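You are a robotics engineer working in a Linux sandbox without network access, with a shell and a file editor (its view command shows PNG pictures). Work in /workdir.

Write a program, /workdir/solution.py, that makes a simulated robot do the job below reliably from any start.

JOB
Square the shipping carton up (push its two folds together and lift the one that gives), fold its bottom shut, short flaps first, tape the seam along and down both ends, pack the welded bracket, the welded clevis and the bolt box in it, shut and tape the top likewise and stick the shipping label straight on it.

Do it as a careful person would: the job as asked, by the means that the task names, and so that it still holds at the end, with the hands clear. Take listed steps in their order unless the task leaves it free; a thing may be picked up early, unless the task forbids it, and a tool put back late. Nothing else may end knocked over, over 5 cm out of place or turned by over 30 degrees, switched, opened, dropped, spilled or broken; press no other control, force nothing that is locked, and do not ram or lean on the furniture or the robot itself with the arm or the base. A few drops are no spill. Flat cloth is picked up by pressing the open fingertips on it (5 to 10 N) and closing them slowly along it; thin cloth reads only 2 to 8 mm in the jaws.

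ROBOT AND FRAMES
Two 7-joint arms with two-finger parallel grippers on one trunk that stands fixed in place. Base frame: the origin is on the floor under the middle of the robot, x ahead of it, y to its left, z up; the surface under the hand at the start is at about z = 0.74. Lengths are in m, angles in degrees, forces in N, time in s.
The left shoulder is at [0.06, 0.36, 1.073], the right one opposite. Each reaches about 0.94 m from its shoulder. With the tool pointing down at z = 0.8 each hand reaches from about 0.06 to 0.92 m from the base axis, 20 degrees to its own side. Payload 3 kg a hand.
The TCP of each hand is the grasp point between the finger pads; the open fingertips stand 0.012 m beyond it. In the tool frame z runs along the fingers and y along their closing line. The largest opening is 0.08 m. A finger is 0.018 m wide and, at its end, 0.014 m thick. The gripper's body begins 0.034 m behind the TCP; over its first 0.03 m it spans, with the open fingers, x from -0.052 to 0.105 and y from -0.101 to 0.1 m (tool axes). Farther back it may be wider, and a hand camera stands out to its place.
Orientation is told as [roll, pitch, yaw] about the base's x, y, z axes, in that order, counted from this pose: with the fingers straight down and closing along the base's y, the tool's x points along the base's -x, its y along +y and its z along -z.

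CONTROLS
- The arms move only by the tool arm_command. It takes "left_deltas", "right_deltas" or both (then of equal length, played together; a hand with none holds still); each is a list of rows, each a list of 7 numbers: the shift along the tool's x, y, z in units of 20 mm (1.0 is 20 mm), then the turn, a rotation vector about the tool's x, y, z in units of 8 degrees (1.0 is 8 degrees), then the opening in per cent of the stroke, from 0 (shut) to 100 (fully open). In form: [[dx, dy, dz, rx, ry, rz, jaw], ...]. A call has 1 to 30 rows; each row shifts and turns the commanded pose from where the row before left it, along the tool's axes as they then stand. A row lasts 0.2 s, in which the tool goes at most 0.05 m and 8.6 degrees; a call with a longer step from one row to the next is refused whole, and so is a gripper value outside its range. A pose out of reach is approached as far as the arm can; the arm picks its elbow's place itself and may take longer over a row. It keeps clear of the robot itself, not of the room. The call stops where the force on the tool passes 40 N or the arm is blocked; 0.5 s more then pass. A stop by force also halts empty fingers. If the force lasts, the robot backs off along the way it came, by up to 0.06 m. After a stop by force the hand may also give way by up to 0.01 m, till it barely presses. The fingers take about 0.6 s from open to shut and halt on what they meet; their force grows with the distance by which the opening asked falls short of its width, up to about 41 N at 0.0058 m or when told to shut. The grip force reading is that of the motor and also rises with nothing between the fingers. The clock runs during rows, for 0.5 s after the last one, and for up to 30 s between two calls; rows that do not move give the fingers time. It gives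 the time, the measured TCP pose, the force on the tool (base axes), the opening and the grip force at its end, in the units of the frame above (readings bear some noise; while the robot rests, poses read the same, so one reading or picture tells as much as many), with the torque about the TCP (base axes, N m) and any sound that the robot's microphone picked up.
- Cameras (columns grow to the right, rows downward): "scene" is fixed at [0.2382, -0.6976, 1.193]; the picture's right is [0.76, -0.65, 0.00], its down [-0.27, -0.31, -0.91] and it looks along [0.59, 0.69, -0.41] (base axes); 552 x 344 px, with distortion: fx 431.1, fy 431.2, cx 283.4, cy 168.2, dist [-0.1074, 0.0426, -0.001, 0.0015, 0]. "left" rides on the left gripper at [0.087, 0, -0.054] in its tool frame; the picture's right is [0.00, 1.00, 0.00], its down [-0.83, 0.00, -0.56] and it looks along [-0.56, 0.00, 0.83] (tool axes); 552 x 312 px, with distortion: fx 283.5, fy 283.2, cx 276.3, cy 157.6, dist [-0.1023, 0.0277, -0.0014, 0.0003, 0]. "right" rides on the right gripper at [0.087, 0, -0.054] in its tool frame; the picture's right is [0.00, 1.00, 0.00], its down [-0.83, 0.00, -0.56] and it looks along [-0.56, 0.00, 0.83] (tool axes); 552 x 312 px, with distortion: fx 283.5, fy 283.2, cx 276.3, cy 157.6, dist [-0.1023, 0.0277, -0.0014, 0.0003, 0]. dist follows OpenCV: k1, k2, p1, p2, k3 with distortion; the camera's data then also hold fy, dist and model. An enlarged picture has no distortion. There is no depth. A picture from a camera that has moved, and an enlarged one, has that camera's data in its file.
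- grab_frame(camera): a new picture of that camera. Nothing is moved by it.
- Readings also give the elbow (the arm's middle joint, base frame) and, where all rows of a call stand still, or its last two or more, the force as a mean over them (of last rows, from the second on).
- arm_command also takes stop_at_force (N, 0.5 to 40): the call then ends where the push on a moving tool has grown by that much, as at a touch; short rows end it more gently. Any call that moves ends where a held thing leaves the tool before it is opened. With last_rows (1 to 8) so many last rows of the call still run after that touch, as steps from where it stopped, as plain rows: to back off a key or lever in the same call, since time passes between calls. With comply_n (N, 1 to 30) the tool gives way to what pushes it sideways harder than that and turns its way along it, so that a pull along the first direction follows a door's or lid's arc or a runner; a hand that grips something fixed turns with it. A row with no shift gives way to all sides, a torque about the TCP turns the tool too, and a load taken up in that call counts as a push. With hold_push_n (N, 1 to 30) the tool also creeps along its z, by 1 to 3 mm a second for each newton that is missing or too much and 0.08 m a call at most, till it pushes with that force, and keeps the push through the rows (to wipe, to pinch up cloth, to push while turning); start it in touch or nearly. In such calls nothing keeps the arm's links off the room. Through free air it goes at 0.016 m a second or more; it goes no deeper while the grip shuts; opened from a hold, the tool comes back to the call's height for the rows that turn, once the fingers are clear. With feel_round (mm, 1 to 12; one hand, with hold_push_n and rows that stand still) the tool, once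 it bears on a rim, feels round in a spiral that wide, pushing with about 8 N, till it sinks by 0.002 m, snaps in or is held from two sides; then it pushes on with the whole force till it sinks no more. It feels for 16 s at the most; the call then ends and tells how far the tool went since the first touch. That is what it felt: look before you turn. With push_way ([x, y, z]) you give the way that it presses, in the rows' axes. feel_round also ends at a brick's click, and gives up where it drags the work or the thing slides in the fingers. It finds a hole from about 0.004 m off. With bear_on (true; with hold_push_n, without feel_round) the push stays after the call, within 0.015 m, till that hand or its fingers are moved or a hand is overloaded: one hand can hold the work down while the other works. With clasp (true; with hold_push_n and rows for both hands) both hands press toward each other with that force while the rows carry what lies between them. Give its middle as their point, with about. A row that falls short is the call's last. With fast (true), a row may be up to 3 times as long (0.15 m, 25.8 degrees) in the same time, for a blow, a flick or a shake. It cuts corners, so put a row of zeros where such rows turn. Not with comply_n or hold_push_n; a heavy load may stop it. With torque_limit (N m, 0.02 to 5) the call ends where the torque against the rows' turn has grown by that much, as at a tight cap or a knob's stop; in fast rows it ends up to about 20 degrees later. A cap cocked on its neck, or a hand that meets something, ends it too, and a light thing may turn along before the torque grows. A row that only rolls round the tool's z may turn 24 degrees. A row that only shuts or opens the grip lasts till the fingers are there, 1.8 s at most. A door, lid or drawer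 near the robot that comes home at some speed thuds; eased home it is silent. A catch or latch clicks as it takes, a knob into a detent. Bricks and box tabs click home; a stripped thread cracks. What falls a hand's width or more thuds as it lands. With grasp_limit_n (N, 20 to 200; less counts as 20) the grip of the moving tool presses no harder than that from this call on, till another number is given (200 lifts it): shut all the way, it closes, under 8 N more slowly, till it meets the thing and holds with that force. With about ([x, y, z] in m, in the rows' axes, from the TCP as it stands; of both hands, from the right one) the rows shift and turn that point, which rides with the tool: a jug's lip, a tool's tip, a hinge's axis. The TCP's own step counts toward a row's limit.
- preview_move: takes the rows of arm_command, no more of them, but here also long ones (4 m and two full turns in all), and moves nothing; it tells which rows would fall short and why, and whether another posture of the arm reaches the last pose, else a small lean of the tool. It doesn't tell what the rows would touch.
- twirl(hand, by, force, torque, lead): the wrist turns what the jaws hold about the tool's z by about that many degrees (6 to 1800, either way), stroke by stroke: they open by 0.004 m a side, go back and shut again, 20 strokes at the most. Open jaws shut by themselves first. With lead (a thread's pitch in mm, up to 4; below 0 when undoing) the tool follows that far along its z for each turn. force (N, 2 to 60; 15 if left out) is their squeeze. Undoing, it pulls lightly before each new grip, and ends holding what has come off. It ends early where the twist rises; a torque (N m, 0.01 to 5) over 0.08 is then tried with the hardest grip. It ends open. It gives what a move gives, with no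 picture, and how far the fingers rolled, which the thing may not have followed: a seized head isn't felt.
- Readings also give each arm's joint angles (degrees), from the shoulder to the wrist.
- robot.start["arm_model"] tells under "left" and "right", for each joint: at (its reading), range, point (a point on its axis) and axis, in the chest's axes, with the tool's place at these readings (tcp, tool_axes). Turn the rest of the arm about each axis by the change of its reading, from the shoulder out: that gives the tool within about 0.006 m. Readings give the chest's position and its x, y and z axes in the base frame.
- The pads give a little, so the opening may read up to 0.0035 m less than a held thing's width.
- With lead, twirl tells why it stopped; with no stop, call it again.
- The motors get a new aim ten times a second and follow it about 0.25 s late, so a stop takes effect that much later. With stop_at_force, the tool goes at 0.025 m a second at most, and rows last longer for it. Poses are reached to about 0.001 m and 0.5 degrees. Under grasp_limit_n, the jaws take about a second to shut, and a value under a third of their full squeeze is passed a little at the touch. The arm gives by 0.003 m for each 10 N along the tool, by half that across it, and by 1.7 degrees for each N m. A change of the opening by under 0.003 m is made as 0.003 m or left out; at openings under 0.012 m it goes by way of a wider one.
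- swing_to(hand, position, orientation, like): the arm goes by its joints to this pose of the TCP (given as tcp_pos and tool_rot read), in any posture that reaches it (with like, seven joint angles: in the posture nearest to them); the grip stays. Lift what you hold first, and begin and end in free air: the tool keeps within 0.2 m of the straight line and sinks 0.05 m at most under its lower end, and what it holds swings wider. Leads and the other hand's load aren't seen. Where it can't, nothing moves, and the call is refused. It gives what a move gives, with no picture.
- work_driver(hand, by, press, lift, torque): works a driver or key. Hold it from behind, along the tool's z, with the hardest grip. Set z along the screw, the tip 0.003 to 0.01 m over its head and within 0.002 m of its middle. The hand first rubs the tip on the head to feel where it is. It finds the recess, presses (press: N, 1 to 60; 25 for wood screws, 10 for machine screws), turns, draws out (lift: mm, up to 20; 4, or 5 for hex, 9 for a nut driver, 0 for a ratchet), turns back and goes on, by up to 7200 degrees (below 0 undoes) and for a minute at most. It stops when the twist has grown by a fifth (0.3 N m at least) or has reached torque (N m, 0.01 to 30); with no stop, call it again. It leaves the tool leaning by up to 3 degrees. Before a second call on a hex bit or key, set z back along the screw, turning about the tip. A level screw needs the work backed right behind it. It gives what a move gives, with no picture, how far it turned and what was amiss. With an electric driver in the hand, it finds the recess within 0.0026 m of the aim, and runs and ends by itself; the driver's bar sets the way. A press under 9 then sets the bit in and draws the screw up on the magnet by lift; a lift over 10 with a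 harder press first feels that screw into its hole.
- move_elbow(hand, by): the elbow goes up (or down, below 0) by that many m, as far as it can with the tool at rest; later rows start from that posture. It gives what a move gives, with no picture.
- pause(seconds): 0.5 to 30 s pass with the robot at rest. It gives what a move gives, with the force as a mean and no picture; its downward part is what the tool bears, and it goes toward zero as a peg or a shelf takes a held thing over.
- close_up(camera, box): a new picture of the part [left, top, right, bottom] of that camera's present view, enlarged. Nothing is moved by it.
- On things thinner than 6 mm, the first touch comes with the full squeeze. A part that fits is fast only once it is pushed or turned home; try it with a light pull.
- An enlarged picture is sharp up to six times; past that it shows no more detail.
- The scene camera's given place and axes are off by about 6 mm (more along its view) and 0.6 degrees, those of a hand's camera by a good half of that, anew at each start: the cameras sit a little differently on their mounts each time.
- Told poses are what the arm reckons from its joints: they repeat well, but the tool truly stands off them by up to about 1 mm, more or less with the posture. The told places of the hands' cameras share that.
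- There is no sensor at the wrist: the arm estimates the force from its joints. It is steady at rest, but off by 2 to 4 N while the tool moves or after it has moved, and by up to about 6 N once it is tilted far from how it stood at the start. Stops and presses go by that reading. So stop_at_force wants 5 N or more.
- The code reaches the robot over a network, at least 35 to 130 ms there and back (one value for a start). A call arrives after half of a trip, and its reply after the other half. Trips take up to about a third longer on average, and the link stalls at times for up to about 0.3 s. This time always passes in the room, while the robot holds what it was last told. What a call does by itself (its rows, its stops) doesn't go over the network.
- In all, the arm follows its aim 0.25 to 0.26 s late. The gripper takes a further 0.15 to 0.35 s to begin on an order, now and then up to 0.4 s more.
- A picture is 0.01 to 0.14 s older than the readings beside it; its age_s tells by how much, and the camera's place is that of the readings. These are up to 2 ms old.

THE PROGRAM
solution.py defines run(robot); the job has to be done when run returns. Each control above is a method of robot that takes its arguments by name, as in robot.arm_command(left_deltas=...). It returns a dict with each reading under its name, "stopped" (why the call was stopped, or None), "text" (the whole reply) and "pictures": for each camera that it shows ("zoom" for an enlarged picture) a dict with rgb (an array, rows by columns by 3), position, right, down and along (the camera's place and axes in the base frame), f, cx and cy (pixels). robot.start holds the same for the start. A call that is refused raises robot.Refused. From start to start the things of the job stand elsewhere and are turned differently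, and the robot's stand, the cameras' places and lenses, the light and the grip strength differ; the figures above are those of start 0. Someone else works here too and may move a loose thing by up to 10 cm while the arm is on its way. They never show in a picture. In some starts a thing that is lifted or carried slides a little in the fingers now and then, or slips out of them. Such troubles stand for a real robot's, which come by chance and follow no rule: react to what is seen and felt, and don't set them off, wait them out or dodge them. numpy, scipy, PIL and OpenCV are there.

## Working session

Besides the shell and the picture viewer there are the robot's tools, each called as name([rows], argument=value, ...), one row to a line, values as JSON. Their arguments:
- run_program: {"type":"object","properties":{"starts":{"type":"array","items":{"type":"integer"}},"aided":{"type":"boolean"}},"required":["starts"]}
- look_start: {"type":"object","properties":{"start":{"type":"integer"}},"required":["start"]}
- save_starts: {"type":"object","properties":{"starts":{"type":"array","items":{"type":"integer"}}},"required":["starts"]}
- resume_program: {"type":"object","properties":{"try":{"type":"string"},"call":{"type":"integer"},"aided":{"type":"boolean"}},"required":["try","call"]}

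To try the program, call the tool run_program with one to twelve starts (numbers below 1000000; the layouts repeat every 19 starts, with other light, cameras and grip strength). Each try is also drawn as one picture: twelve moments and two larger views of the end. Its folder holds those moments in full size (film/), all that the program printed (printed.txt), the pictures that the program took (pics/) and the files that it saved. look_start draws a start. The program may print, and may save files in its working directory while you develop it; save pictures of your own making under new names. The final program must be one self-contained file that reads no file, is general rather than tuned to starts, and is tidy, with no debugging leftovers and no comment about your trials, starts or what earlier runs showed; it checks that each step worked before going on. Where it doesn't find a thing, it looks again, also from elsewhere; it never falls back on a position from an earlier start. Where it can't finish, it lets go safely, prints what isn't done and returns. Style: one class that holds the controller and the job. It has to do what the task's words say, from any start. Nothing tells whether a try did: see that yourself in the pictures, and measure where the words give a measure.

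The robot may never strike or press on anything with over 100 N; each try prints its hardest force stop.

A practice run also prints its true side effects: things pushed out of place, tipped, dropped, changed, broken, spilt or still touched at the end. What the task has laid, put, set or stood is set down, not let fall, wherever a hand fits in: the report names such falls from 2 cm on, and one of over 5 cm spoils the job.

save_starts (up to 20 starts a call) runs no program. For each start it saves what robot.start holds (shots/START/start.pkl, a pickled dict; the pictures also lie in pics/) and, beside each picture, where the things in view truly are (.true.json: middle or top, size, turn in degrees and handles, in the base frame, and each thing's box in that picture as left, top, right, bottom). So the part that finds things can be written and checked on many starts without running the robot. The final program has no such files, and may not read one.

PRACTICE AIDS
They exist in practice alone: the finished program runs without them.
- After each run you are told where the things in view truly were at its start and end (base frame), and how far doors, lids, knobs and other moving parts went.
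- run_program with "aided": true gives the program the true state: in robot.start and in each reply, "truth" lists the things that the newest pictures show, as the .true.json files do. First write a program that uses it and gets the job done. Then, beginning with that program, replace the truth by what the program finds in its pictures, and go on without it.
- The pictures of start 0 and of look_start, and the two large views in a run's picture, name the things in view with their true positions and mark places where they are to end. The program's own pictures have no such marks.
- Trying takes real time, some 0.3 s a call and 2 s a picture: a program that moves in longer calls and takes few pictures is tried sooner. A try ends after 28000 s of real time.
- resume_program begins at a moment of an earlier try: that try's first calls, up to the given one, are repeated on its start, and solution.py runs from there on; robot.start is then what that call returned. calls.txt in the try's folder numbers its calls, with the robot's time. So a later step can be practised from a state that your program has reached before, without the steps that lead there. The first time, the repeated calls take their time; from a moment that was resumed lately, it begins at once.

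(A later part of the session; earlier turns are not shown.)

```bash
cd /workdir; cat src/e_parts.py; sed -n 1,200p src/f_job.py
```

```text
    # ------------------------------------------------------------------ handling the parts

    def clearance(self, points, but):
        """How far the points keep from the bounding boxes of all things but one."""
        gap = 1.0
        for name, place in self.places.items():
            if name != but:
                local = (points - [place[0], place[1], TABLE]) @ turn(UP, place[2])
                for solid in SHAPES.get(name) or CARTON_BOUNDS[self.level]:
                    gap = min(gap, np.maximum(solid.min(axis=0) - local, local - solid.max(axis=0)).max(axis=1).min())
        return gap

    def opening(self, name):
        return 0.08 if name in self.tipped else PARTS[name][0] + 0.026

    def room(self, side, pose, name):
        """The clearance of a hand that is opened for the named part, at that pose and on its way there."""
        if not self.reaches(side, pose, 0.004):
            return -1.0
        points = hand_points(self.opening(name)) @ pose[1].T + pose[0]
        return min(points[:, 2].min() - TABLE, *(self.clearance(points + UP * height, name) for height in (0, 0.04, 0.08)))

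    def grasps(self, name, place, packing):
        """Poses that hold a part across its width, the plainest first; for packing, those from which it hangs low enough."""
        _, deep, shallow = PARTS[name]
        if name in self.tipped:
            ways = [(0, 0.772, 0, askew) for askew in (0, 15, -15, 90)]
        elif not packing:
            slide = 0.006 if name == "clevis" else 0.02
            ways = [(lean, height, aside, askew) for askew in (0, 12, -12) for aside in (0, slide, -slide)
                    for lean in (0, 20, -20, 35) for height in (deep, shallow - abs(lean) / 3000)]
        else:
            ways = [(30, 0.778, 0.025, 0), (-30, 0.778, -0.025, 0)] if name == "bolt box" else [(0, shallow, 0, 0)]
        return [(np.array([place[0], place[1], height]) + way(azimuth) * aside, hand(azimuth + askew, lean))
                for lean, height, aside, askew in ways for azimuth in 180 + wrap(place[2], 180) + np.array([0, 180])]

    def best_grasp(self, side, name, place, packing):
        """The first grasp with ample room, else the one with the most; None if there is no room."""
        best, most = None, 0.0015
        for pose in self.grasps(name, place, packing):
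            gap = self.room(side, pose, name)
            if gap > most:
                best, most = pose, gap
            if gap > 0.009:
                break
        return best

    def pick(self, side, name, packing):
        """Takes a part up after a last look from close above it; gives the grasp, or None if there is none now."""
        for _ in range(5):
            pose = self.best_grasp(side, name, self.places[name], packing)
            if pose is None:
                return None
            self.jaw[side] = 100
            self.travel({side: raised(pose, 0.11)}, 0.98)
            before, tipped, place = self.places[name], name in self.tipped, self.spot([self.shoot(side)], name)
            self.places[name] = self.find(name, side) if place is None else place
            if place is None or np.hypot(*(place - before)[:2]) > 0.012 or tipped != (name in self.tipped):
                continue
            spin = turn(UP, np.clip(wrap(place[2] - before[2], 180), -15, 15))
            pose = spin @ (pose[0] - [*before[:2], 0]) + [*place[:2], 0], spin @ pose[1]
            self.go(side, raised(pose, 0.06), jaw=self.opening(name) / 0.0008)
            if not self.go(side, pose, stop_at_force=12):
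                width = self.grip(side, 0)
                if width > 0.003 if tipped else abs(width - PARTS[name][0] + 0.001) < 0.004:
                    self.carried = side, name, pose
                    self.shift(side, UP * 0.03, step=0.01)
                    return pose
            self.grip(side, self.opening(name) / 0.0008)
            self.shift(side, UP * 0.1)
        raise RuntimeError(f"the {name} can't be gripped")

    def carry_height(self, name, start, end):
        """The least height of the TCP at which the hand and the part in it pass over all things between two poses."""
        bulk = np.vstack([disc(0, 0, 0.055, [TABLE - start[0][2]]), *(hand_points(0.04)[::5] @ pose[1].T for pose in (start, end))])
        points = (np.linspace(start[0], end[0], 12)[:, None] + bulk).reshape(-1, 3)
        return start[0][2] + next((lift for lift in (0.03, 0.06, 0.1) if self.clearance(points + UP * lift, name) > 0.012), 0.19)

    def free_spot(self, side, name, grasp, least_y):
        """A place left of least_y where this hand can put the part, best one where the right hand can pack it from."""
        place, choices = self.places[name], []
        spin = turn(UP, wrap(200 - bearing(grasp[1][:, 0])))
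        heading = wrap(place[2] + bearing(spin[:, 0]), 180)
        for x in np.arange(self.front_edge + 0.045, 0.86, 0.025):
            for y in np.arange(least_y, self.left_edge - 0.04, 0.02):
                pose = spin @ (grasp[0] - [*place[:2], 0]) + [x, y, 0], spin @ grasp[1]
                if self.reaches(side, pose, 0.015):
                    space = self.clearance(np.array([[x, y, TABLE]]), name)
                    handy = self.reaches("right", self.grasps(name, (x, y, heading), True)[0], 0.02)
                    choices.append((min(space, 0.075) + 0.012 * handy + 0.002 * y - 0.002 * x, pose, (x, y, heading)))
        for _, pose, spot in sorted(choices, key=lambda choice: -choice[0]):
            if self.room(side, pose, name) > 0.003:
                return pose, np.array(spot)
        return None

    def relay(self, name, least_y):
        """Moves a part to a free spot left of least_y."""
        for side in SIGN:
            grasp = self.best_grasp(side, name, self.places[name], False)
            if grasp is None or self.free_spot(side, name, grasp, least_y) is None:
                continue
            self.rest(OTHER[side])
            grasp = self.pick(side, name, False)
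            if grasp is not None:
                pose, spot = self.free_spot(side, name, grasp, least_y) or (grasp, self.places[name])
                self.travel({side: raised(pose, 0.03)}, self.carry_height(name, grasp, pose), step=0.035)
                self.places[name] = spot
                self.set_down(pose)
                return
        raise RuntimeError(f"no hand can move the {name}")

    def clear_parts(self, least_y):
        """Moves the parts that are in the way of the work on the carton, as far as a hand gets at them."""
        for name in sorted(PARTS, key=lambda name: -self.places[name][1] if name in self.places else 0):
            if name in self.places and self.places[name][1] < least_y - 0.01 and self.places[name][0] < 0.79:
                with suppress(RuntimeError):
                    self.repeat(lambda: self.relay(name, least_y), lambda: self.find(name, "left")[1] > least_y - 0.02)

    # ------------------------------------------------------------------ squaring the carton up

    def work_spot(self):
        """Where the upright carton is worked on: in reach of both hands, and with room for its flaps by the feeder."""
        feeder = np.vstack(placed(SHAPES["feeder"], self.places["feeder"]))
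        return np.array([max(0.67, self.front_edge + 0.09), np.clip(feeder[:, 1].min() - 0.15, -0.27, -0.18), -8.0])

    def lay_out(self):
        """Draws the flat carton straight before the robot, where both hands reach its folds."""
        goal = np.array([self.front_edge + 0.075, max(self.places["carton"][1], -0.32), -90.0])
        self.clear_parts(max(goal[1] + 0.36, self.work_spot()[1] + 0.28))
        for _ in range(6):
            place = self.find_lying()
            miss = goal - place[:3]
            if np.all(np.abs(miss) < [0.009, 0.015, 7]):
                return
            # The card only turns with the fingertips while it slides, so a short way is given a bow.
            bow = np.array([0.0, np.clip(abs(miss[2]) * 0.003 - np.hypot(*miss[:2]) / 2, 0.0, 0.05)])
            poses = [(np.array([*(place[:2] + miss[:2] * 1.07 * share + bow * sin(180 * share)), TABLE + 0.018]),
                      hand(place[2] + miss[2] * 1.15 * share + 270)) for share in np.linspace(0, 1, 12)]
            self.rest("left")
            self.jaw["right"] = 100
            self.travel({"right": raised(poses[0], 0.02)}, 0.9)
            self.go("right", poses[0], step=0.004)
            self.go("right", *poses[1:], step=0.01)
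            self.shift("right", UP * 0.05, step=0.02)
        raise RuntimeError("the flat carton can't be drawn into reach")

    def open_tube(self):
        """Pushes the folds together, lifts the right one and takes it over the top, well past square."""
        x, y, heading, shear = self.places["carton"]
        along, shear = way(heading), max(shear, 2.0)
        fold = np.array([x, y, TABLE + 0.014]) - along * (LENGTH + WIDTH * cos(shear)) / 2 - way(heading + 90) * 0.008

        def poses(angle, squeeze):
            away = max(0.0, 0.041 - 0.058 * cos(angle) / sin(angle)) - squeeze * max(0.0, cos(angle))
            left = fold - along * (0.008 + away) if anchored else fold - along * 0.075 + UP * 0.18
            right = fold + along * (LENGTH + 0.0105) + (WIDTH - squeeze) * (along * cos(angle) + UP * sin(angle))
            return (left, hand(heading + 180, 6)), (right, hand(heading, 6))

        anchored = True
        self.jaw = dict.fromkeys(SIGN, 55)
        self.travel({side: raised(pose, 0.05) for side, pose in zip(SIGN, poses(shear, -0.007))}, 0.98)
        if self.go_both(poses(shear, -0.007), stop_at_force=12):
            raise RuntimeError("a finger came down on the carton")
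        self.go_both(poses(shear, 0.0))
        angle, squeeze = shear, 0.0
        schedule = [(2, 12), (2.5, 22), (5, 24), (10, 24), (15, 22), (20, 20), (27, 16), (34, 14),
                    *[(goal, 13) for goal in range(41, 98, 7)], (103, 12), (111, 10), (120, 8), (130, 6), (137, 5), (110, 5), (95, 4)]
        for goal, force in schedule:
            if goal < shear:
                continue
            push = self.force("right") @ (along * cos(angle) + UP * sin(angle))
            harder = np.clip((force - push) / 2200, -0.006, 0.008)
            self.go_both(*[poses(angle + (goal - angle) * t, squeeze + harder * t) for t in (0.25, 0.5, 0.75, 1)])
            angle, squeeze = goal, squeeze + harder
            if angle == 34 and np.linalg.norm(self.pose("right")[0] - self.pose("left")[0]) > 0.377:
                self.go_both(*[poses(back, squeeze) for back in np.linspace(34, 2, 12)], poses(2, -0.007), step=0.01)
                raise RuntimeError("the fold doesn't give")
            if angle == 97:
                anchored = False
                self.go("left", shifted(self.aim["left"], -along * 0.006), poses(angle, squeeze)[0], step=0.03)
        self.shift("right", along * 0.005 + UP * 0.03, step=0.005)

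    def stand_up(self):
        """Clasps the lying tube by its ends and stands it on its top flaps."""
        x, y, heading, _ = self.places["carton"]
        start = np.array([x, y, TABLE + 0.085])
        ahead = self.front_edge + 0.105
        end = np.array([ahead, max(self.work_spot()[1], 0.26 - np.sqrt(0.765 ** 2 - (ahead - 0.08) ** 2)), ON_FLAPS - 0.0005])
        high = [1, 1, 0] * end + UP * 0.915

        def hold(centre, gap, roll, azimuth=90):
            return clasp(centre, azimuth, gap, roll, 48)

        self.jaw = dict.fromkeys(SIGN, 70)
        self.travel(dict(zip(SIGN, hold(start + UP * 0.06, 0.144, -33, heading + 180))), 0.98)
        self.go_both(hold(start, 0.129, -33, heading + 180))
        self.go_both(hold(start, 0.108, -33, heading + 180), step=0.003)
        self.go_both(hold(start + UP * 0.09, 0.108, -33, heading + 180), hold(high, 0.108, -33), step=0.02)
        self.go_both(*[hold(high, 0.108, roll) for roll in range(-27, 58, 6)])
        self.go_both(hold(end, 0.108, 57), step=0.01)
        self.level, self.places["carton"] = ON_FLAPS, np.array([ahead - 0.007, end[1], -90.0, 90.0])
        self.go_both(hold(end, 0.134, 57), step=0.005)
        self.go_both(hold(end + UP * 0.15, 0.154, 0))

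    def square_up(self):
        self.lay_out()
        self.repeat(self.open_tube, lambda: self.find_lying()[3] > 70)
        self.stand_up()

    # ------------------------------------------------------------------ folding the flaps

    def on_short(self, sign, angle, gap, radius=0.052, y=0.0):
        return on_flap(self.at(sign * (LENGTH + BOARD) / 2, y, SHORT_HINGE - LONG_HINGE), sign * way(self.heading), angle, radius, gap)

    def on_long(self, sign, angle, gap, radius, x=0.0):
        return on_flap(self.at(x, sign * (WIDTH + BOARD) / 2), sign * way(self.heading + 90), angle, radius, gap)

    def push_long(self, sign, angle, gap=0.0):
        """The pose that pushes the left (+1) or right (-1) long flap to this angle."""
        rotation = hand(self.heading + 90 * sign, np.interp(angle, (-30, 0), (35, 52)))
        return touch(rotation, *self.on_long(sign, angle, gap, np.interp(angle, (0, 55), (0.069, 0.047))))

    def crease_both_shorts(self):
        """Folds both short flaps of the crosswise tube well over at once, so that they stay leaning in."""
        def poses(angle, gap=0.0):
            rotations = {sign: hand(self.heading + 22 - 90 * sign) for sign in (-1, 1)}
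            return [touch(rotation, *self.on_short(sign, angle, gap), -np.sign(sign * rotation[:, 1] @ way(self.heading)))
                    for sign, rotation in rotations.items()]

        self.jaw = dict.fromkeys(SIGN, 100)
        self.travel(dict(zip(SIGN, poses(0, 0.013))), 1.07)
        self.go_both(poses(0), step=0.01)
        self.go_both(*[poses(angle) for angle in range(5, 121, 5)])
        self.go_both(*[poses(angle, 0.003) for angle in range(111, 54, -8)])
        self.go_both([raised(pose, 0.08) for pose in poses(55, 0.003)])

    def turn_carton(self):
        """Pinches the near long flap and slides the tube round to the work spot, its seam pointing away."""
        start, goal = self.places["carton"][:3], self.work_spot()
        arm = -way(start[2] + 90) * (WIDTH + BOARD) / 2
        steps = [start, (start[0], goal[1], start[2]), *np.linspace((start[0], goal[1], start[2]), (start[0], *goal[1:]), 17), goal]
        poses = [(np.array([x, y, 0.972]) + turn(UP, heading - start[2]) @ arm, hand(heading)) for x, y, heading in steps]
        self.rest("left")
        self.jaw["right"] = 40
        self.travel({"right": raised(poses[0], 0.05)})
        self.go("right", poses[0], step=0.02)
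        self.grip("right", 0)
        self.go("right", *poses[1:], step=0.01)
        self.places["carton"] = np.array([*goal, 90.0])
        self.grip("right", 60)
        self.shift("right", UP * 0.07)

    def tuck_longs(self, start):
        """Holds the short flaps down till the left long flap is over them, and then brings the right one over."""
        between = self.at(0, -0.046, -0.008), hand(self.heading - 90)
        self.jaw = dict.fromkeys(SIGN, 100)
        self.travel({"left": raised(self.push_long(1, start, 0.03), 0.1), "right": raised(between, 0.14)})
        self.go_both((self.push_long(1, start, 0.01), raised(between, 0.07)), step=0.02)
        self.go("right", between, step=0.008)
        self.go("left", *[self.push_long(1, angle) for angle in np.arange(start, 65, 4)])
        self.go_both(*[(self.push_long(1, 64 + 4 * k), raised(between, 0.033 * k)) for k in (1, 2, 3, 4)])
        self.go("right", raised(self.push_long(-1, start, 0.03), 0.1), self.push_long(-1, start, 0.02), step=0.025, jaw=60)
        self.go("right", *[self.push_long(-1, angle) for angle in np.arange(start, 81, 4)], step=0.008)

    def catch_longs(self):
        """Brings both long flaps most of the way down again from where they have sprung back to."""
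        self.jaw = {"left": 100, "right": 60}
        self.travel({side: self.push_long(sign, 12, 0.012) for side, sign in SIGN.items()})
        self.go_both(*[(self.push_long(1, angle), self.push_long(-1, angle)) for angle in range(12, 81, 4)])

    def hold_longs(self):
        """Presses the long flaps home and leaves the left hand holding both, at the near end of the seam."""
        self.go_both(*[(self.push_long(1, angle), self.push_long(-1, angle)) for angle in (85, 89, 93)])
        self.press("right", self.push_long(-1, 93), 9)
        self.go("left", *[self.push_long(1, angle, 0.003) for angle in (80, 65, 50, 35, 18)])
        self.go("left", raised(self.push_long(1, 18, 0.01), 0.02), jaw=0)
        slanted = hand(self.heading + 150, 25)
        finger = np.sign(slanted[:, 1] @ way(self.heading + 90))
        self.go("left", *[touch(slanted, *self.on_long(1, angle, gap, 0.056, -0.07), finger, 0)
                          for angle, gap in [(18, 0.012), *((angle, 0) for angle in range(18, 89, 5))]])
        across = self.at(-0.075, 0, 0.002) - slanted @ [0.009, 0, 0.012], slanted
        self.go("left", raised(across, 0.001), jaw=45, step=0.005)
        self.press("left", across, 12)
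        self.shift("right", [0, -0.02, 0.1], step=0.02)

    def fold_bottom(self):
        self.find_standing(0, 0)
        self.crease_both_shorts()
        self.find_standing(58, 0)
        self.turn_carton()
        self.find_standing(58, 0)
        self.tuck_longs(0)
        self.hold_longs()

    def crease_each_short(self):
        """Folds the short flaps of the packed carton well over in turn, while the left hand holds its rim."""
        def pose(sign, angle, gap=0.0):
            return touch(hand(self.heading + 180), *self.on_short(sign, angle, gap, np.interp(angle, (0, 50), (0.066, 0.052)), -0.025))

        rim = touch(hand(self.heading + 90, 45), self.at(0, 0.074, 0.002), UP)
        self.jaw = {"left": 5, "right": 60}
        self.travel({"left": raised(rim, 0.01)})
        self.go("left", raised(rim, -0.009), step=0.004)
        for sign in (-1, 1):
            self.travel({"right": pose(sign, 0, 0.012)}, 0.96)
            self.go("right", *[pose(sign, angle) for angle in range(0, 121, 5)])
            self.go("right", *[pose(sign, angle, 0.004) for angle in range(107, 54, -13)])
        self.go_both([raised(self.aim[side], 0.1) for side in SIGN])

    def raise_longs(self):
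        """Brings the spread long flaps upright, from where they spring back only a little."""
        def poses(outward, gap=0.0):
            if outward < 35:
                return [touch(hand(self.heading + 90 * sign, 35), *self.on_long(sign, -outward, gap, 0.066)) for sign in (1, -1)]
            rotations = {sign: hand(self.heading + 90 * sign, 35) for sign in (1, -1)}
            return [(self.on_long(sign, -outward, -BOARD / 2, FLAP)[0] + sign * way(self.heading + 90) * (gap - 0.001)
                     - rotation @ [-0.009, 0, 0.003], rotation) for sign, rotation in rotations.items()]
```

```bash
cd /workdir; sed -n 200,476p src/f_job.py
```

```text
        self.jaw = dict.fromkeys(SIGN, 80)
        self.travel(dict(zip(SIGN, poses(78, 0.013))), 0.97, step=0.03)
        self.go_both(*[poses(outward) for outward in np.linspace(78, 0, 20)])
        self.go_both(*[poses(outward, outward / 4400) for outward in np.linspace(6, 35, 6)])
        self.go_both([raised(pose, 0.08) for pose in poses(35, 0.008)])

    def fold_top(self):
        self.find_standing(0, -75)
        self.rest("left", "right")
        self.crease_each_short()
        self.raise_longs()
        self.find_standing(60, -27)
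        self.tuck_longs(-32)
        self.hold_longs()

    # ------------------------------------------------------------------ taping

    def gun_pose(self, x, h, pitch, normal=90, force=0.0, point=ROLLER, y=0.0):
        """The pose that puts a point of the gun at (x, h) over the seam and presses with force against the normal."""
        outward = np.array([cos(normal), sin(normal)])
        frame = np.array([[-sin(pitch), cos(pitch)], [cos(pitch), sin(pitch)]])
        lever = frame @ point
        across = np.array([-lever[1], lever[0]])
        give = force * (0.00042 * outward + 0.022 * across * (across @ outward))
        x, h = np.array([x, h]) - give - lever
        rotation = axes(UP * cos(pitch) - way(self.heading) * sin(pitch), way(self.heading + 90))
        return self.at(x, y, h + 0.0005), turn(rotation[:, 1], -GUN_LEAN) @ rotation

    def take_gun(self):
        """Grips the gun by its handle and lifts it."""
        x, y, heading = self.find("gun", "right")
        grasp = np.array([x, y, TABLE]) + turn(UP, heading) @ GUN_GRIP, hand(heading + 180, GUN_LEAN)
        self.jaw["right"] = 100
        self.travel({"right": raised(grasp, 0.06)}, 0.92)
        if self.go("right", grasp, stop_at_force=12) or abs(self.grip("right", 0) - 0.022) > 0.003:
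            raise RuntimeError("the tape gun's handle isn't in the jaws")
        self.carried = "right", "gun", grasp
        self.shift("right", UP * 0.03, step=0.015)

    def beside_carton(self):
        """The pose through which the gun passes between lying flat and standing over the seam."""
        return self.at(0.03, -0.26) * [1, 1, 0] + UP * 0.98, self.gun_pose(0, 0, 45)[1]

    def tape_end(self, sign, pitch):
        """Rolls the tape onto the far (+1) or near (-1) end, in short strokes: the jaws bear most under a growing push."""
        x, normal = sign * (LENGTH / 2 + BOARD + ROLLER_RADIUS), 90 - 90 * sign
        for h in np.linspace(-0.054, -0.015, 4) if sign > 0 else np.linspace(-0.007, -0.043, 4):
            self.go("right", self.gun_pose(x, h, pitch, normal, -1), self.gun_pose(x, h, pitch, normal, 6),
                    self.gun_pose(x, h + sign * 0.013, pitch, normal, 10), step=0.004)

    def cut_tape(self):
        """Tips the gun till its blade bites."""
        for pitch, force in ((44, 6), (41, 8), (44, 12), (38, 10)):
            self.go("right", self.gun_pose(-0.119, -0.033, pitch, point=BLADE), step=0.006)
            self.go("right", self.gun_pose(-LENGTH / 2 - BOARD, -0.033, pitch, 180, force, BLADE), step=0.003)
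            if "snap" in self.state["text"]:
                return

    def draw_tape(self):
        """Rolls the tape up the far end, along the seam and down the near end, and cuts it there."""
        gun = self.gun_pose
        self.go("right", self.beside_carton(), gun(0.145, 0.03, 8, y=-0.12), gun(0.14, -0.02, 5))
        self.go("right", gun(0.133, -0.054, 5), step=0.01)
        self.tape_end(1, 5)
        self.go("right", gun(0.129, -0.002, 5), gun(0.129, 0.012, 5), gun(0.122, 0.021, 5), gun(0.106, 0.021, 5), step=0.006)
        self.go("right", gun(0.106, 0.014, 5), step=0.003)
        top = 0.014 - self.press("right", self.aim["right"], 5)
        self.go("right", gun(0, top, 5), step=0.008)
        hold = touch(hand(self.heading + 90, 45), *self.on_long(1, 90, 0, 0.027))
        self.shift("left", UP * 0.03, step=0.01)
        self.go("left", shifted(self.aim["left"], way(self.heading + 90) * 0.06), raised(hold, 0.03), jaw=100)
        self.go("left", raised(hold, -0.001), step=0.01)
        self.press("left", hold, 18)
        self.go("right", gun(-0.106, top, 10), step=0.008)
        self.go("right", gun(-0.108, 0.02, 14), gun(-0.12, 0.02, 25), gun(-0.131, 0.012, 35), gun(-0.133, -0.002, 50),
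                gun(-0.131, -0.007, 60), step=0.008)
        self.tape_end(-1, 60)
        self.go("right", gun(-0.131, -0.055, 60), step=0.004)
        self.cut_tape()
        self.go("right", gun(-0.14, -0.05, 42), gun(-0.145, 0.03, 25), step=0.015)

    def return_gun(self):
        self.go("right", self.gun_pose(-0.03, 0.06, 15, y=-0.03), self.gun_pose(0.05, 0.05, 20, y=-0.17), self.beside_carton(),
                raised(self.carried[2], 0.05))
        self.set_down(self.carried[2])

    def taped(self):
        """Whether tape shows all along the seam and down both ends."""
        self.find_standing(90, 90, 35)
        views = self.view_standing(0, SIGN)
        self.rest("left")
        for sign in (1, -1):
            views += self.look(right=(self.at(sign * 0.085, 0), self.heading + 90 - 90 * sign, CAMERA_TILT, 0.17))
        track = [(x, BOARD, UP) for x in np.linspace(-0.095, 0.095, 14)]
        track += [(sign * (LENGTH / 2 + BOARD), h, sign * way(self.heading)) for sign in (1, -1) for h in (-0.016, -0.03, -0.044)]
        for x, h, outward in track:
            points = np.array([self.at(x, y, h) for y in (-0.04, -0.012, 0.012, 0.04)])
            if not any(self.sample(view, view["tint"][..., 0], points) @ [-0.5, 0.5, 0.5, -0.5] > 0.06
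                       for view in views if (view["origin"] - points[0]) @ outward > 0.02):
                return False
        return True

    def tape_once(self):
        if np.linalg.norm(self.aim["left"][0] - self.at(-0.075, 0)) > 0.05:
            self.restore_gun()
            self.find_standing(87, 35, 90)
            self.catch_longs()
            self.hold_longs()
        self.find_standing(90, 90, sides=["right"])
        self.take_gun()
        self.draw_tape()
        self.return_gun()
        self.shift("left", UP * 0.08)

    def restore_gun(self):
        self.find("gun", "right")

    def tape(self):
        self.repeat(self.tape_once, self.taped, 5)
        self.restore_gun()

    # ------------------------------------------------------------------ packing

    def flip(self):
        """Clasps the carton by its long walls and turns it end over end onto its taped bottom."""
        goal = self.work_spot()
        start = self.at(0, 0) * [1, 1, 0] + UP * 0.845
        high, end = np.array([*goal[:2], 0.94]), np.array([*goal[:2], 0.827])

        def hold(centre, gap, roll, heading=goal[2]):
            return clasp(centre, heading + 90, gap, -roll, np.interp(roll, (0, 90, 120, 180), (-60, -80, -90, -135)))

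        self.rest("left", "right")
        self.jaw = dict.fromkeys(SIGN, 60)
        self.travel({side: (self.at(0, 0.22 * sign, 0.12), hand(180 + 55 * sign)) for side, sign in SIGN.items()})
        self.go_both(hold(start + UP * 0.15, 0.14, 0, self.heading), hold(start, 0.095, 0, self.heading))
        self.go_both(hold(start, 0.072, 0, self.heading), step=0.003)
        self.go_both(hold(start + UP * 0.05, 0.072, 0, self.heading), hold(high, 0.072, 0), step=0.02)
        self.go_both(*[hold(high, 0.072, roll) for roll in range(5, 181, 5)])
        self.go_both(hold(end + UP * 0.02, 0.072, 180), step=0.015)
        self.go_both(hold(end - UP * 0.004, 0.072, 180), step=0.003, stop_at_force=6)
        self.level, self.places["carton"] = ON_BOTTOM, np.array([*goal, 90.0])
        self.go_both([shifted(self.aim[side], way(goal[2] + 90) * 0.028 * sign) for side, sign in SIGN.items()], step=0.005)
        self.go_both(hold(end + UP * 0.15, 0.13, 180))

    def spread(self):
        """Bends both long flaps far out, so that a hand can come down on the rim."""
        def poses(outward, gap=0.0):
            contacts = {sign: self.on_long(sign, -outward, -BOARD - gap, 0.058) for sign in (1, -1)}
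            return [touch(hand(self.heading + 90 * sign, 22), point, -normal) for sign, (point, normal) in contacts.items()]

        self.jaw = dict.fromkeys(SIGN, 80)
        self.travel(dict(zip(SIGN, poses(0, 0.012))), 0.98, step=0.03)
        self.go_both(*[poses(outward) for outward in range(0, 146, 5)])
        self.go_both(*[poses(outward) for outward in range(138, 84, -7)])
        self.go_both([raised(pose, 0.08) for pose in poses(89)])

    def put_in(self, name):
        """Brings a part into the right hand's reach, takes it and lowers it into its corner of the carton."""
        self.find_standing(0, -75)
        for _ in range(4):
            self.find(name, "left" if self.places[name][1] > 0.15 else "right")
            if self.best_grasp("right", name, self.places[name], True) is None:
                self.relay(name, self.places["carton"][1] + 0.28)
                continue
            self.rest("left")
            if self.pick("right", name, True) is not None:
                break
        else:
            raise RuntimeError(f"the {name} can't be brought into reach")
        x, y, azimuth = {"bracket": (0.046, 0.029, 180), "clevis": (0.044, -0.033, 180), "bolt box": (-0.046, 0, 0)}[name]
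        width = self.state["right_width"]
        pose = self.at(x, np.sign(y) * min(abs(y), 0.047 - width / 2), -0.036), hand(self.heading + azimuth)
        self.travel({"right": (self.at(0, 0.14, 0.1), pose[1])}, 0.943, step=0.035)
        self.go("right", (self.at(0, y, 0.1), pose[1]), raised(pose, 0.12), step=0.035)
        self.go("right", raised(pose, 0.03), step=0.02)
        self.go("right", pose, step=0.004)
        self.carried = None
        self.grip("right", min(100, (width + 0.01) / 0.0008))
        self.shift("right", UP * 0.17, step=0.03)

    def packed(self, name):
        """Whether the part shows on the carton's floor."""
        self.rest("left")
        view, = self.look(right=(self.at(0, 0, -0.08), self.heading + 180, 8, 0.32))
        inside = self.paint(view, placed([block((-0.1, 0.1), (-0.06, 0.06), (0, 0.04))], self.places["carton"]))
        return bool(self.blobs(self.colour(view, name) * inside))

    def turn_over(self):
        self.flip()
        self.find_standing(0, 0)
        self.spread()

    def pack(self):
        for name in PARTS:
            self.repeat(lambda: self.put_in(name), lambda: self.packed(name), 7)
            del self.places[name]

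    # ------------------------------------------------------------------ labelling

    def take_label(self):
        """Pinches the label's free end and peels it off the feeder."""
        x, y, heading = self.find("feeder", "left")
        grasp = pinch(np.array([x, y, TABLE + LABEL_HEIGHT + 0.001]) - way(heading) * PANEL / 2, heading, 36, 0.022)
        self.jaw["left"] = 90
        self.travel({"left": shifted(grasp, -way(heading) * 0.07 + UP * 0.06)})
        self.go("left", shifted(grasp, -way(heading) * 0.05), step=0.02)
        if self.go("left", grasp, stop_at_force=9):
            raise RuntimeError("a finger met the feeder")
        self.grip("left", 0)
        self.go("left", *[shifted(grasp, -way(heading) * back + UP * up) for back, up in ((0.005, 0.02), (0.015, 0.05), (0.03, 0.12))],
                step=0.01)

    def lay_label(self):
        """Lays the label along the seam, far end first, pushes it on and slides the fingers off it."""
        def pose(slope):
            hinge = self.at(1.5 * PANEL, 0, 0.002) + 2 * PANEL * (UP * sin(slope) - way(self.heading) * cos(slope))
            return pinch(hinge, self.heading, np.interp(slope, (0, 50), (55, 33)), 0.024)

        self.go("left", raised(pose(50), 0.06), jaw=0)
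        self.go("left", raised(pose(50), 0.01), step=0.02)
        self.go("left", *[pose(slope) for slope in range(50, 9, -5)], step=0.005)
        idle = self.force("left")[2]
        self.go("left", pose(5), pose(0), step=0.005)
        self.press("left", pose(0), idle + 10)
        self.grip("left", 12)
        self.shift("left", -0.036 * self.aim["left"][1][:, 2], step=0.004)
        self.shift("left", [-0.03, 0, 0.06])
        self.rest("left")

    def rub_label(self):
        self.jaw["right"] = 50
        for panel in (1, 0, -1):
            middle = np.array([*self.places["label"][:2], self.at(0, 0, 0.002)[2]]) + way(self.heading) * panel * PANEL
            pad = touch(hand(self.heading + 180), middle, UP)
            self.travel({"right": raised(pad, 0.006)}, 0.88, step=0.02)
            self.go("right", raised(pad, -0.005), step=0.002)
        self.shift("right", UP * 0.05, step=0.02)

    def labelled(self):
        """Whether the label shows on the carton's top; notes its place."""
        views = self.look(right=(self.at(0, 0), self.heading + 180, 10, 0.24))
        guesses = [(*self.at(x, y)[:2], self.heading + turned)
                   for x in (0, -0.03, 0.03) for y in (0, -0.02, 0.02) for turned in (0, -20, 20)]
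        self.places["label"], match = self.search(
            views, "label", lambda place: placed(SHAPES["label"], place, self.at(0, 0, 0.002)[2]), guesses, (0.03, 0.03, 10))
        return match > 0.6

    def label(self):
        self.rest("right")
        self.repeat(self.take_label, lambda: 0.00015 < self.state["left_width"] < 0.002)
        self.repeat(self.lay_label, self.labelled, 3)
        self.rub_label()
        if not self.labelled() or abs(self.places["label"][2] - self.heading) > 5:
            raise RuntimeError("the label doesn't sit straight")

    def steps(self):
        return [("look round", self.survey), ("square the carton up", self.square_up),
                ("fold the bottom shut", self.fold_bottom), ("tape the bottom", self.tape),
                ("turn the carton over", self.turn_over), ("pack the parts", self.pack),
                ("fold the top shut", self.fold_top), ("tape the top", self.tape), ("stick the label on", self.label)]

    def work(self):
        steps = self.steps()
        for index, (_, step) in enumerate(steps):
            try:
                step()
            except (RuntimeError, self.robot.Refused) as trouble:
                print(f"Stopped, since {trouble}. Not done: " + ", ".join(name for name, _ in steps[index:]))
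                self.let_go()
                break
        self.rest("left", "right")


def run(robot):
    Packer(robot).work()
```

```bash
cd /workdir; ls dev; cat dev/build.sh dev/cfg.sh dev/off.py
```

```text
build.sh
cfg.sh
code.sh
col.py
coll.py
ed.py
exp.py
eyetest.py
hook.py
kin.py
layouts.py
lg.sh
lib0.py
mk.sh
off.py
sheet.py
sum.sh
v.sh
vis.py
#!/bin/bash
# build.sh [final] ; dev builds read the experiment (def exp) from dev/exp.py
cd /workdir; cat src/[a-z]_*.py > solution.py
[ "$1" = final ] || cat dev/hook.py dev/exp.py >> solution.py
python3 -m py_compile solution.py
#!/bin/bash
# cfg.sh first last [rundir] : writes cfg, builds, prints the call to resume from
cd /workdir
if [ -n "$3" ]; then d=$(ls -d runs/$3* | head -1); echo "{\"first\":$1,\"last\":$2,\"state\":\"/workdir/$d/state$1.pkl\"}" > out/cfg.json; python3 -c "import pickle;print('$d call',pickle.load(open('$d/state$1.pkl','rb'))['n'])"; else echo "{\"first\":$1,\"last\":$2}" > out/cfg.json; fi
dev/build.sh
"""offline replay of a run's pictures: j,V,S=load(dir)"""
import sys,pickle,time,glob; sys.path.insert(0,'/workdir/dev')
from PIL import Image
exec(''.join(open(f).read() for f in sorted(glob.glob('/workdir/src/[a-z]_*.py'))))
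np.set_printoptions(precision=4,suppress=True,linewidth=200)
NAMES = {'bracket': 'welded bracket', 'clevis': 'welded clevis', 'bolt box': 'bolt box', 'feeder': 'label feeder', 'gun': 'red tape gun', 'label': 'shipping label'}
class Fake:
    def grab_frame(s,camera): return {'pictures':{camera:s.pic}}
def load(d,only=None):
    d=glob.glob(f'/workdir/runs/{d}*')[0]; D=pickle.load(open(d+'/shots.pkl','rb')); r=Fake(); r.start=D['shots'][0][2]; j=Packer(r); j.mount=D['mount']; j.grey=dict(D['grey']); V=[]
    for i,(n,c,st,p,t,w) in enumerate(D['shots']):
        if only is not None and i not in only: V.append(None); continue
        r.pic={**p,'rgb':cv2.imdecode(p['rgb'],1)}; j.state=st; v=j.shoot(c); v['truth']=t; v['where']=w; v['n']=n
        v['rgb']=cv2.undistort(r.pic['rgb'],v['lens'],np.array(p['dist'])); V.append(v)
    return j,V
def overlay(j,v,groups=(),S=1.5,text='',mask=None):
    im=v['rgb'] if mask is None else np.dstack([(j.colour(v,mask)*255).astype(np.uint8)]*3)
    im=cv2.resize(im,None,fx=S,fy=S,interpolation=cv2.INTER_CUBIC)
    for sol in groups:
        px=j.project(v,np.vstack(sol)); w,n=j.silhouette(px,[len(s) for s in sol])
        for q in (w@px+.5)*S-.5:
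            if abs(q).max()<5000: cv2.circle(im,(int(q[0]*8),int(q[1]*8)),6,(255,0,255),-1,cv2.LINE_AA,3)
    h=cv2.resize((~v['open']).astype(np.uint8),None,fx=S,fy=S)>0; im[h]=im[h]*.6
    cv2.putText(im,str(text),(4,14),0,.5,(255,255,0)); return im
def sheet(ims,cols=2):
    ims=list(ims)+[ims[0]*0]*(-len(ims)%cols); Image.fromarray(np.vstack([np.hstack(ims[i:i+cols]) for i in range(0,len(ims),cols)])).save('/workdir/out/a.png')
def alltruth(V):
    T={}
    for v in V:
        if v: T.update(v['truth'])
    return T
def state(d,i):
    d=glob.glob(f'/workdir/runs/{d}*')[0]; j=Packer.__new__(Packer); j.__dict__.update(pickle.load(open(f'{d}/state{i}.pkl','rb'))['vars']); return j
```

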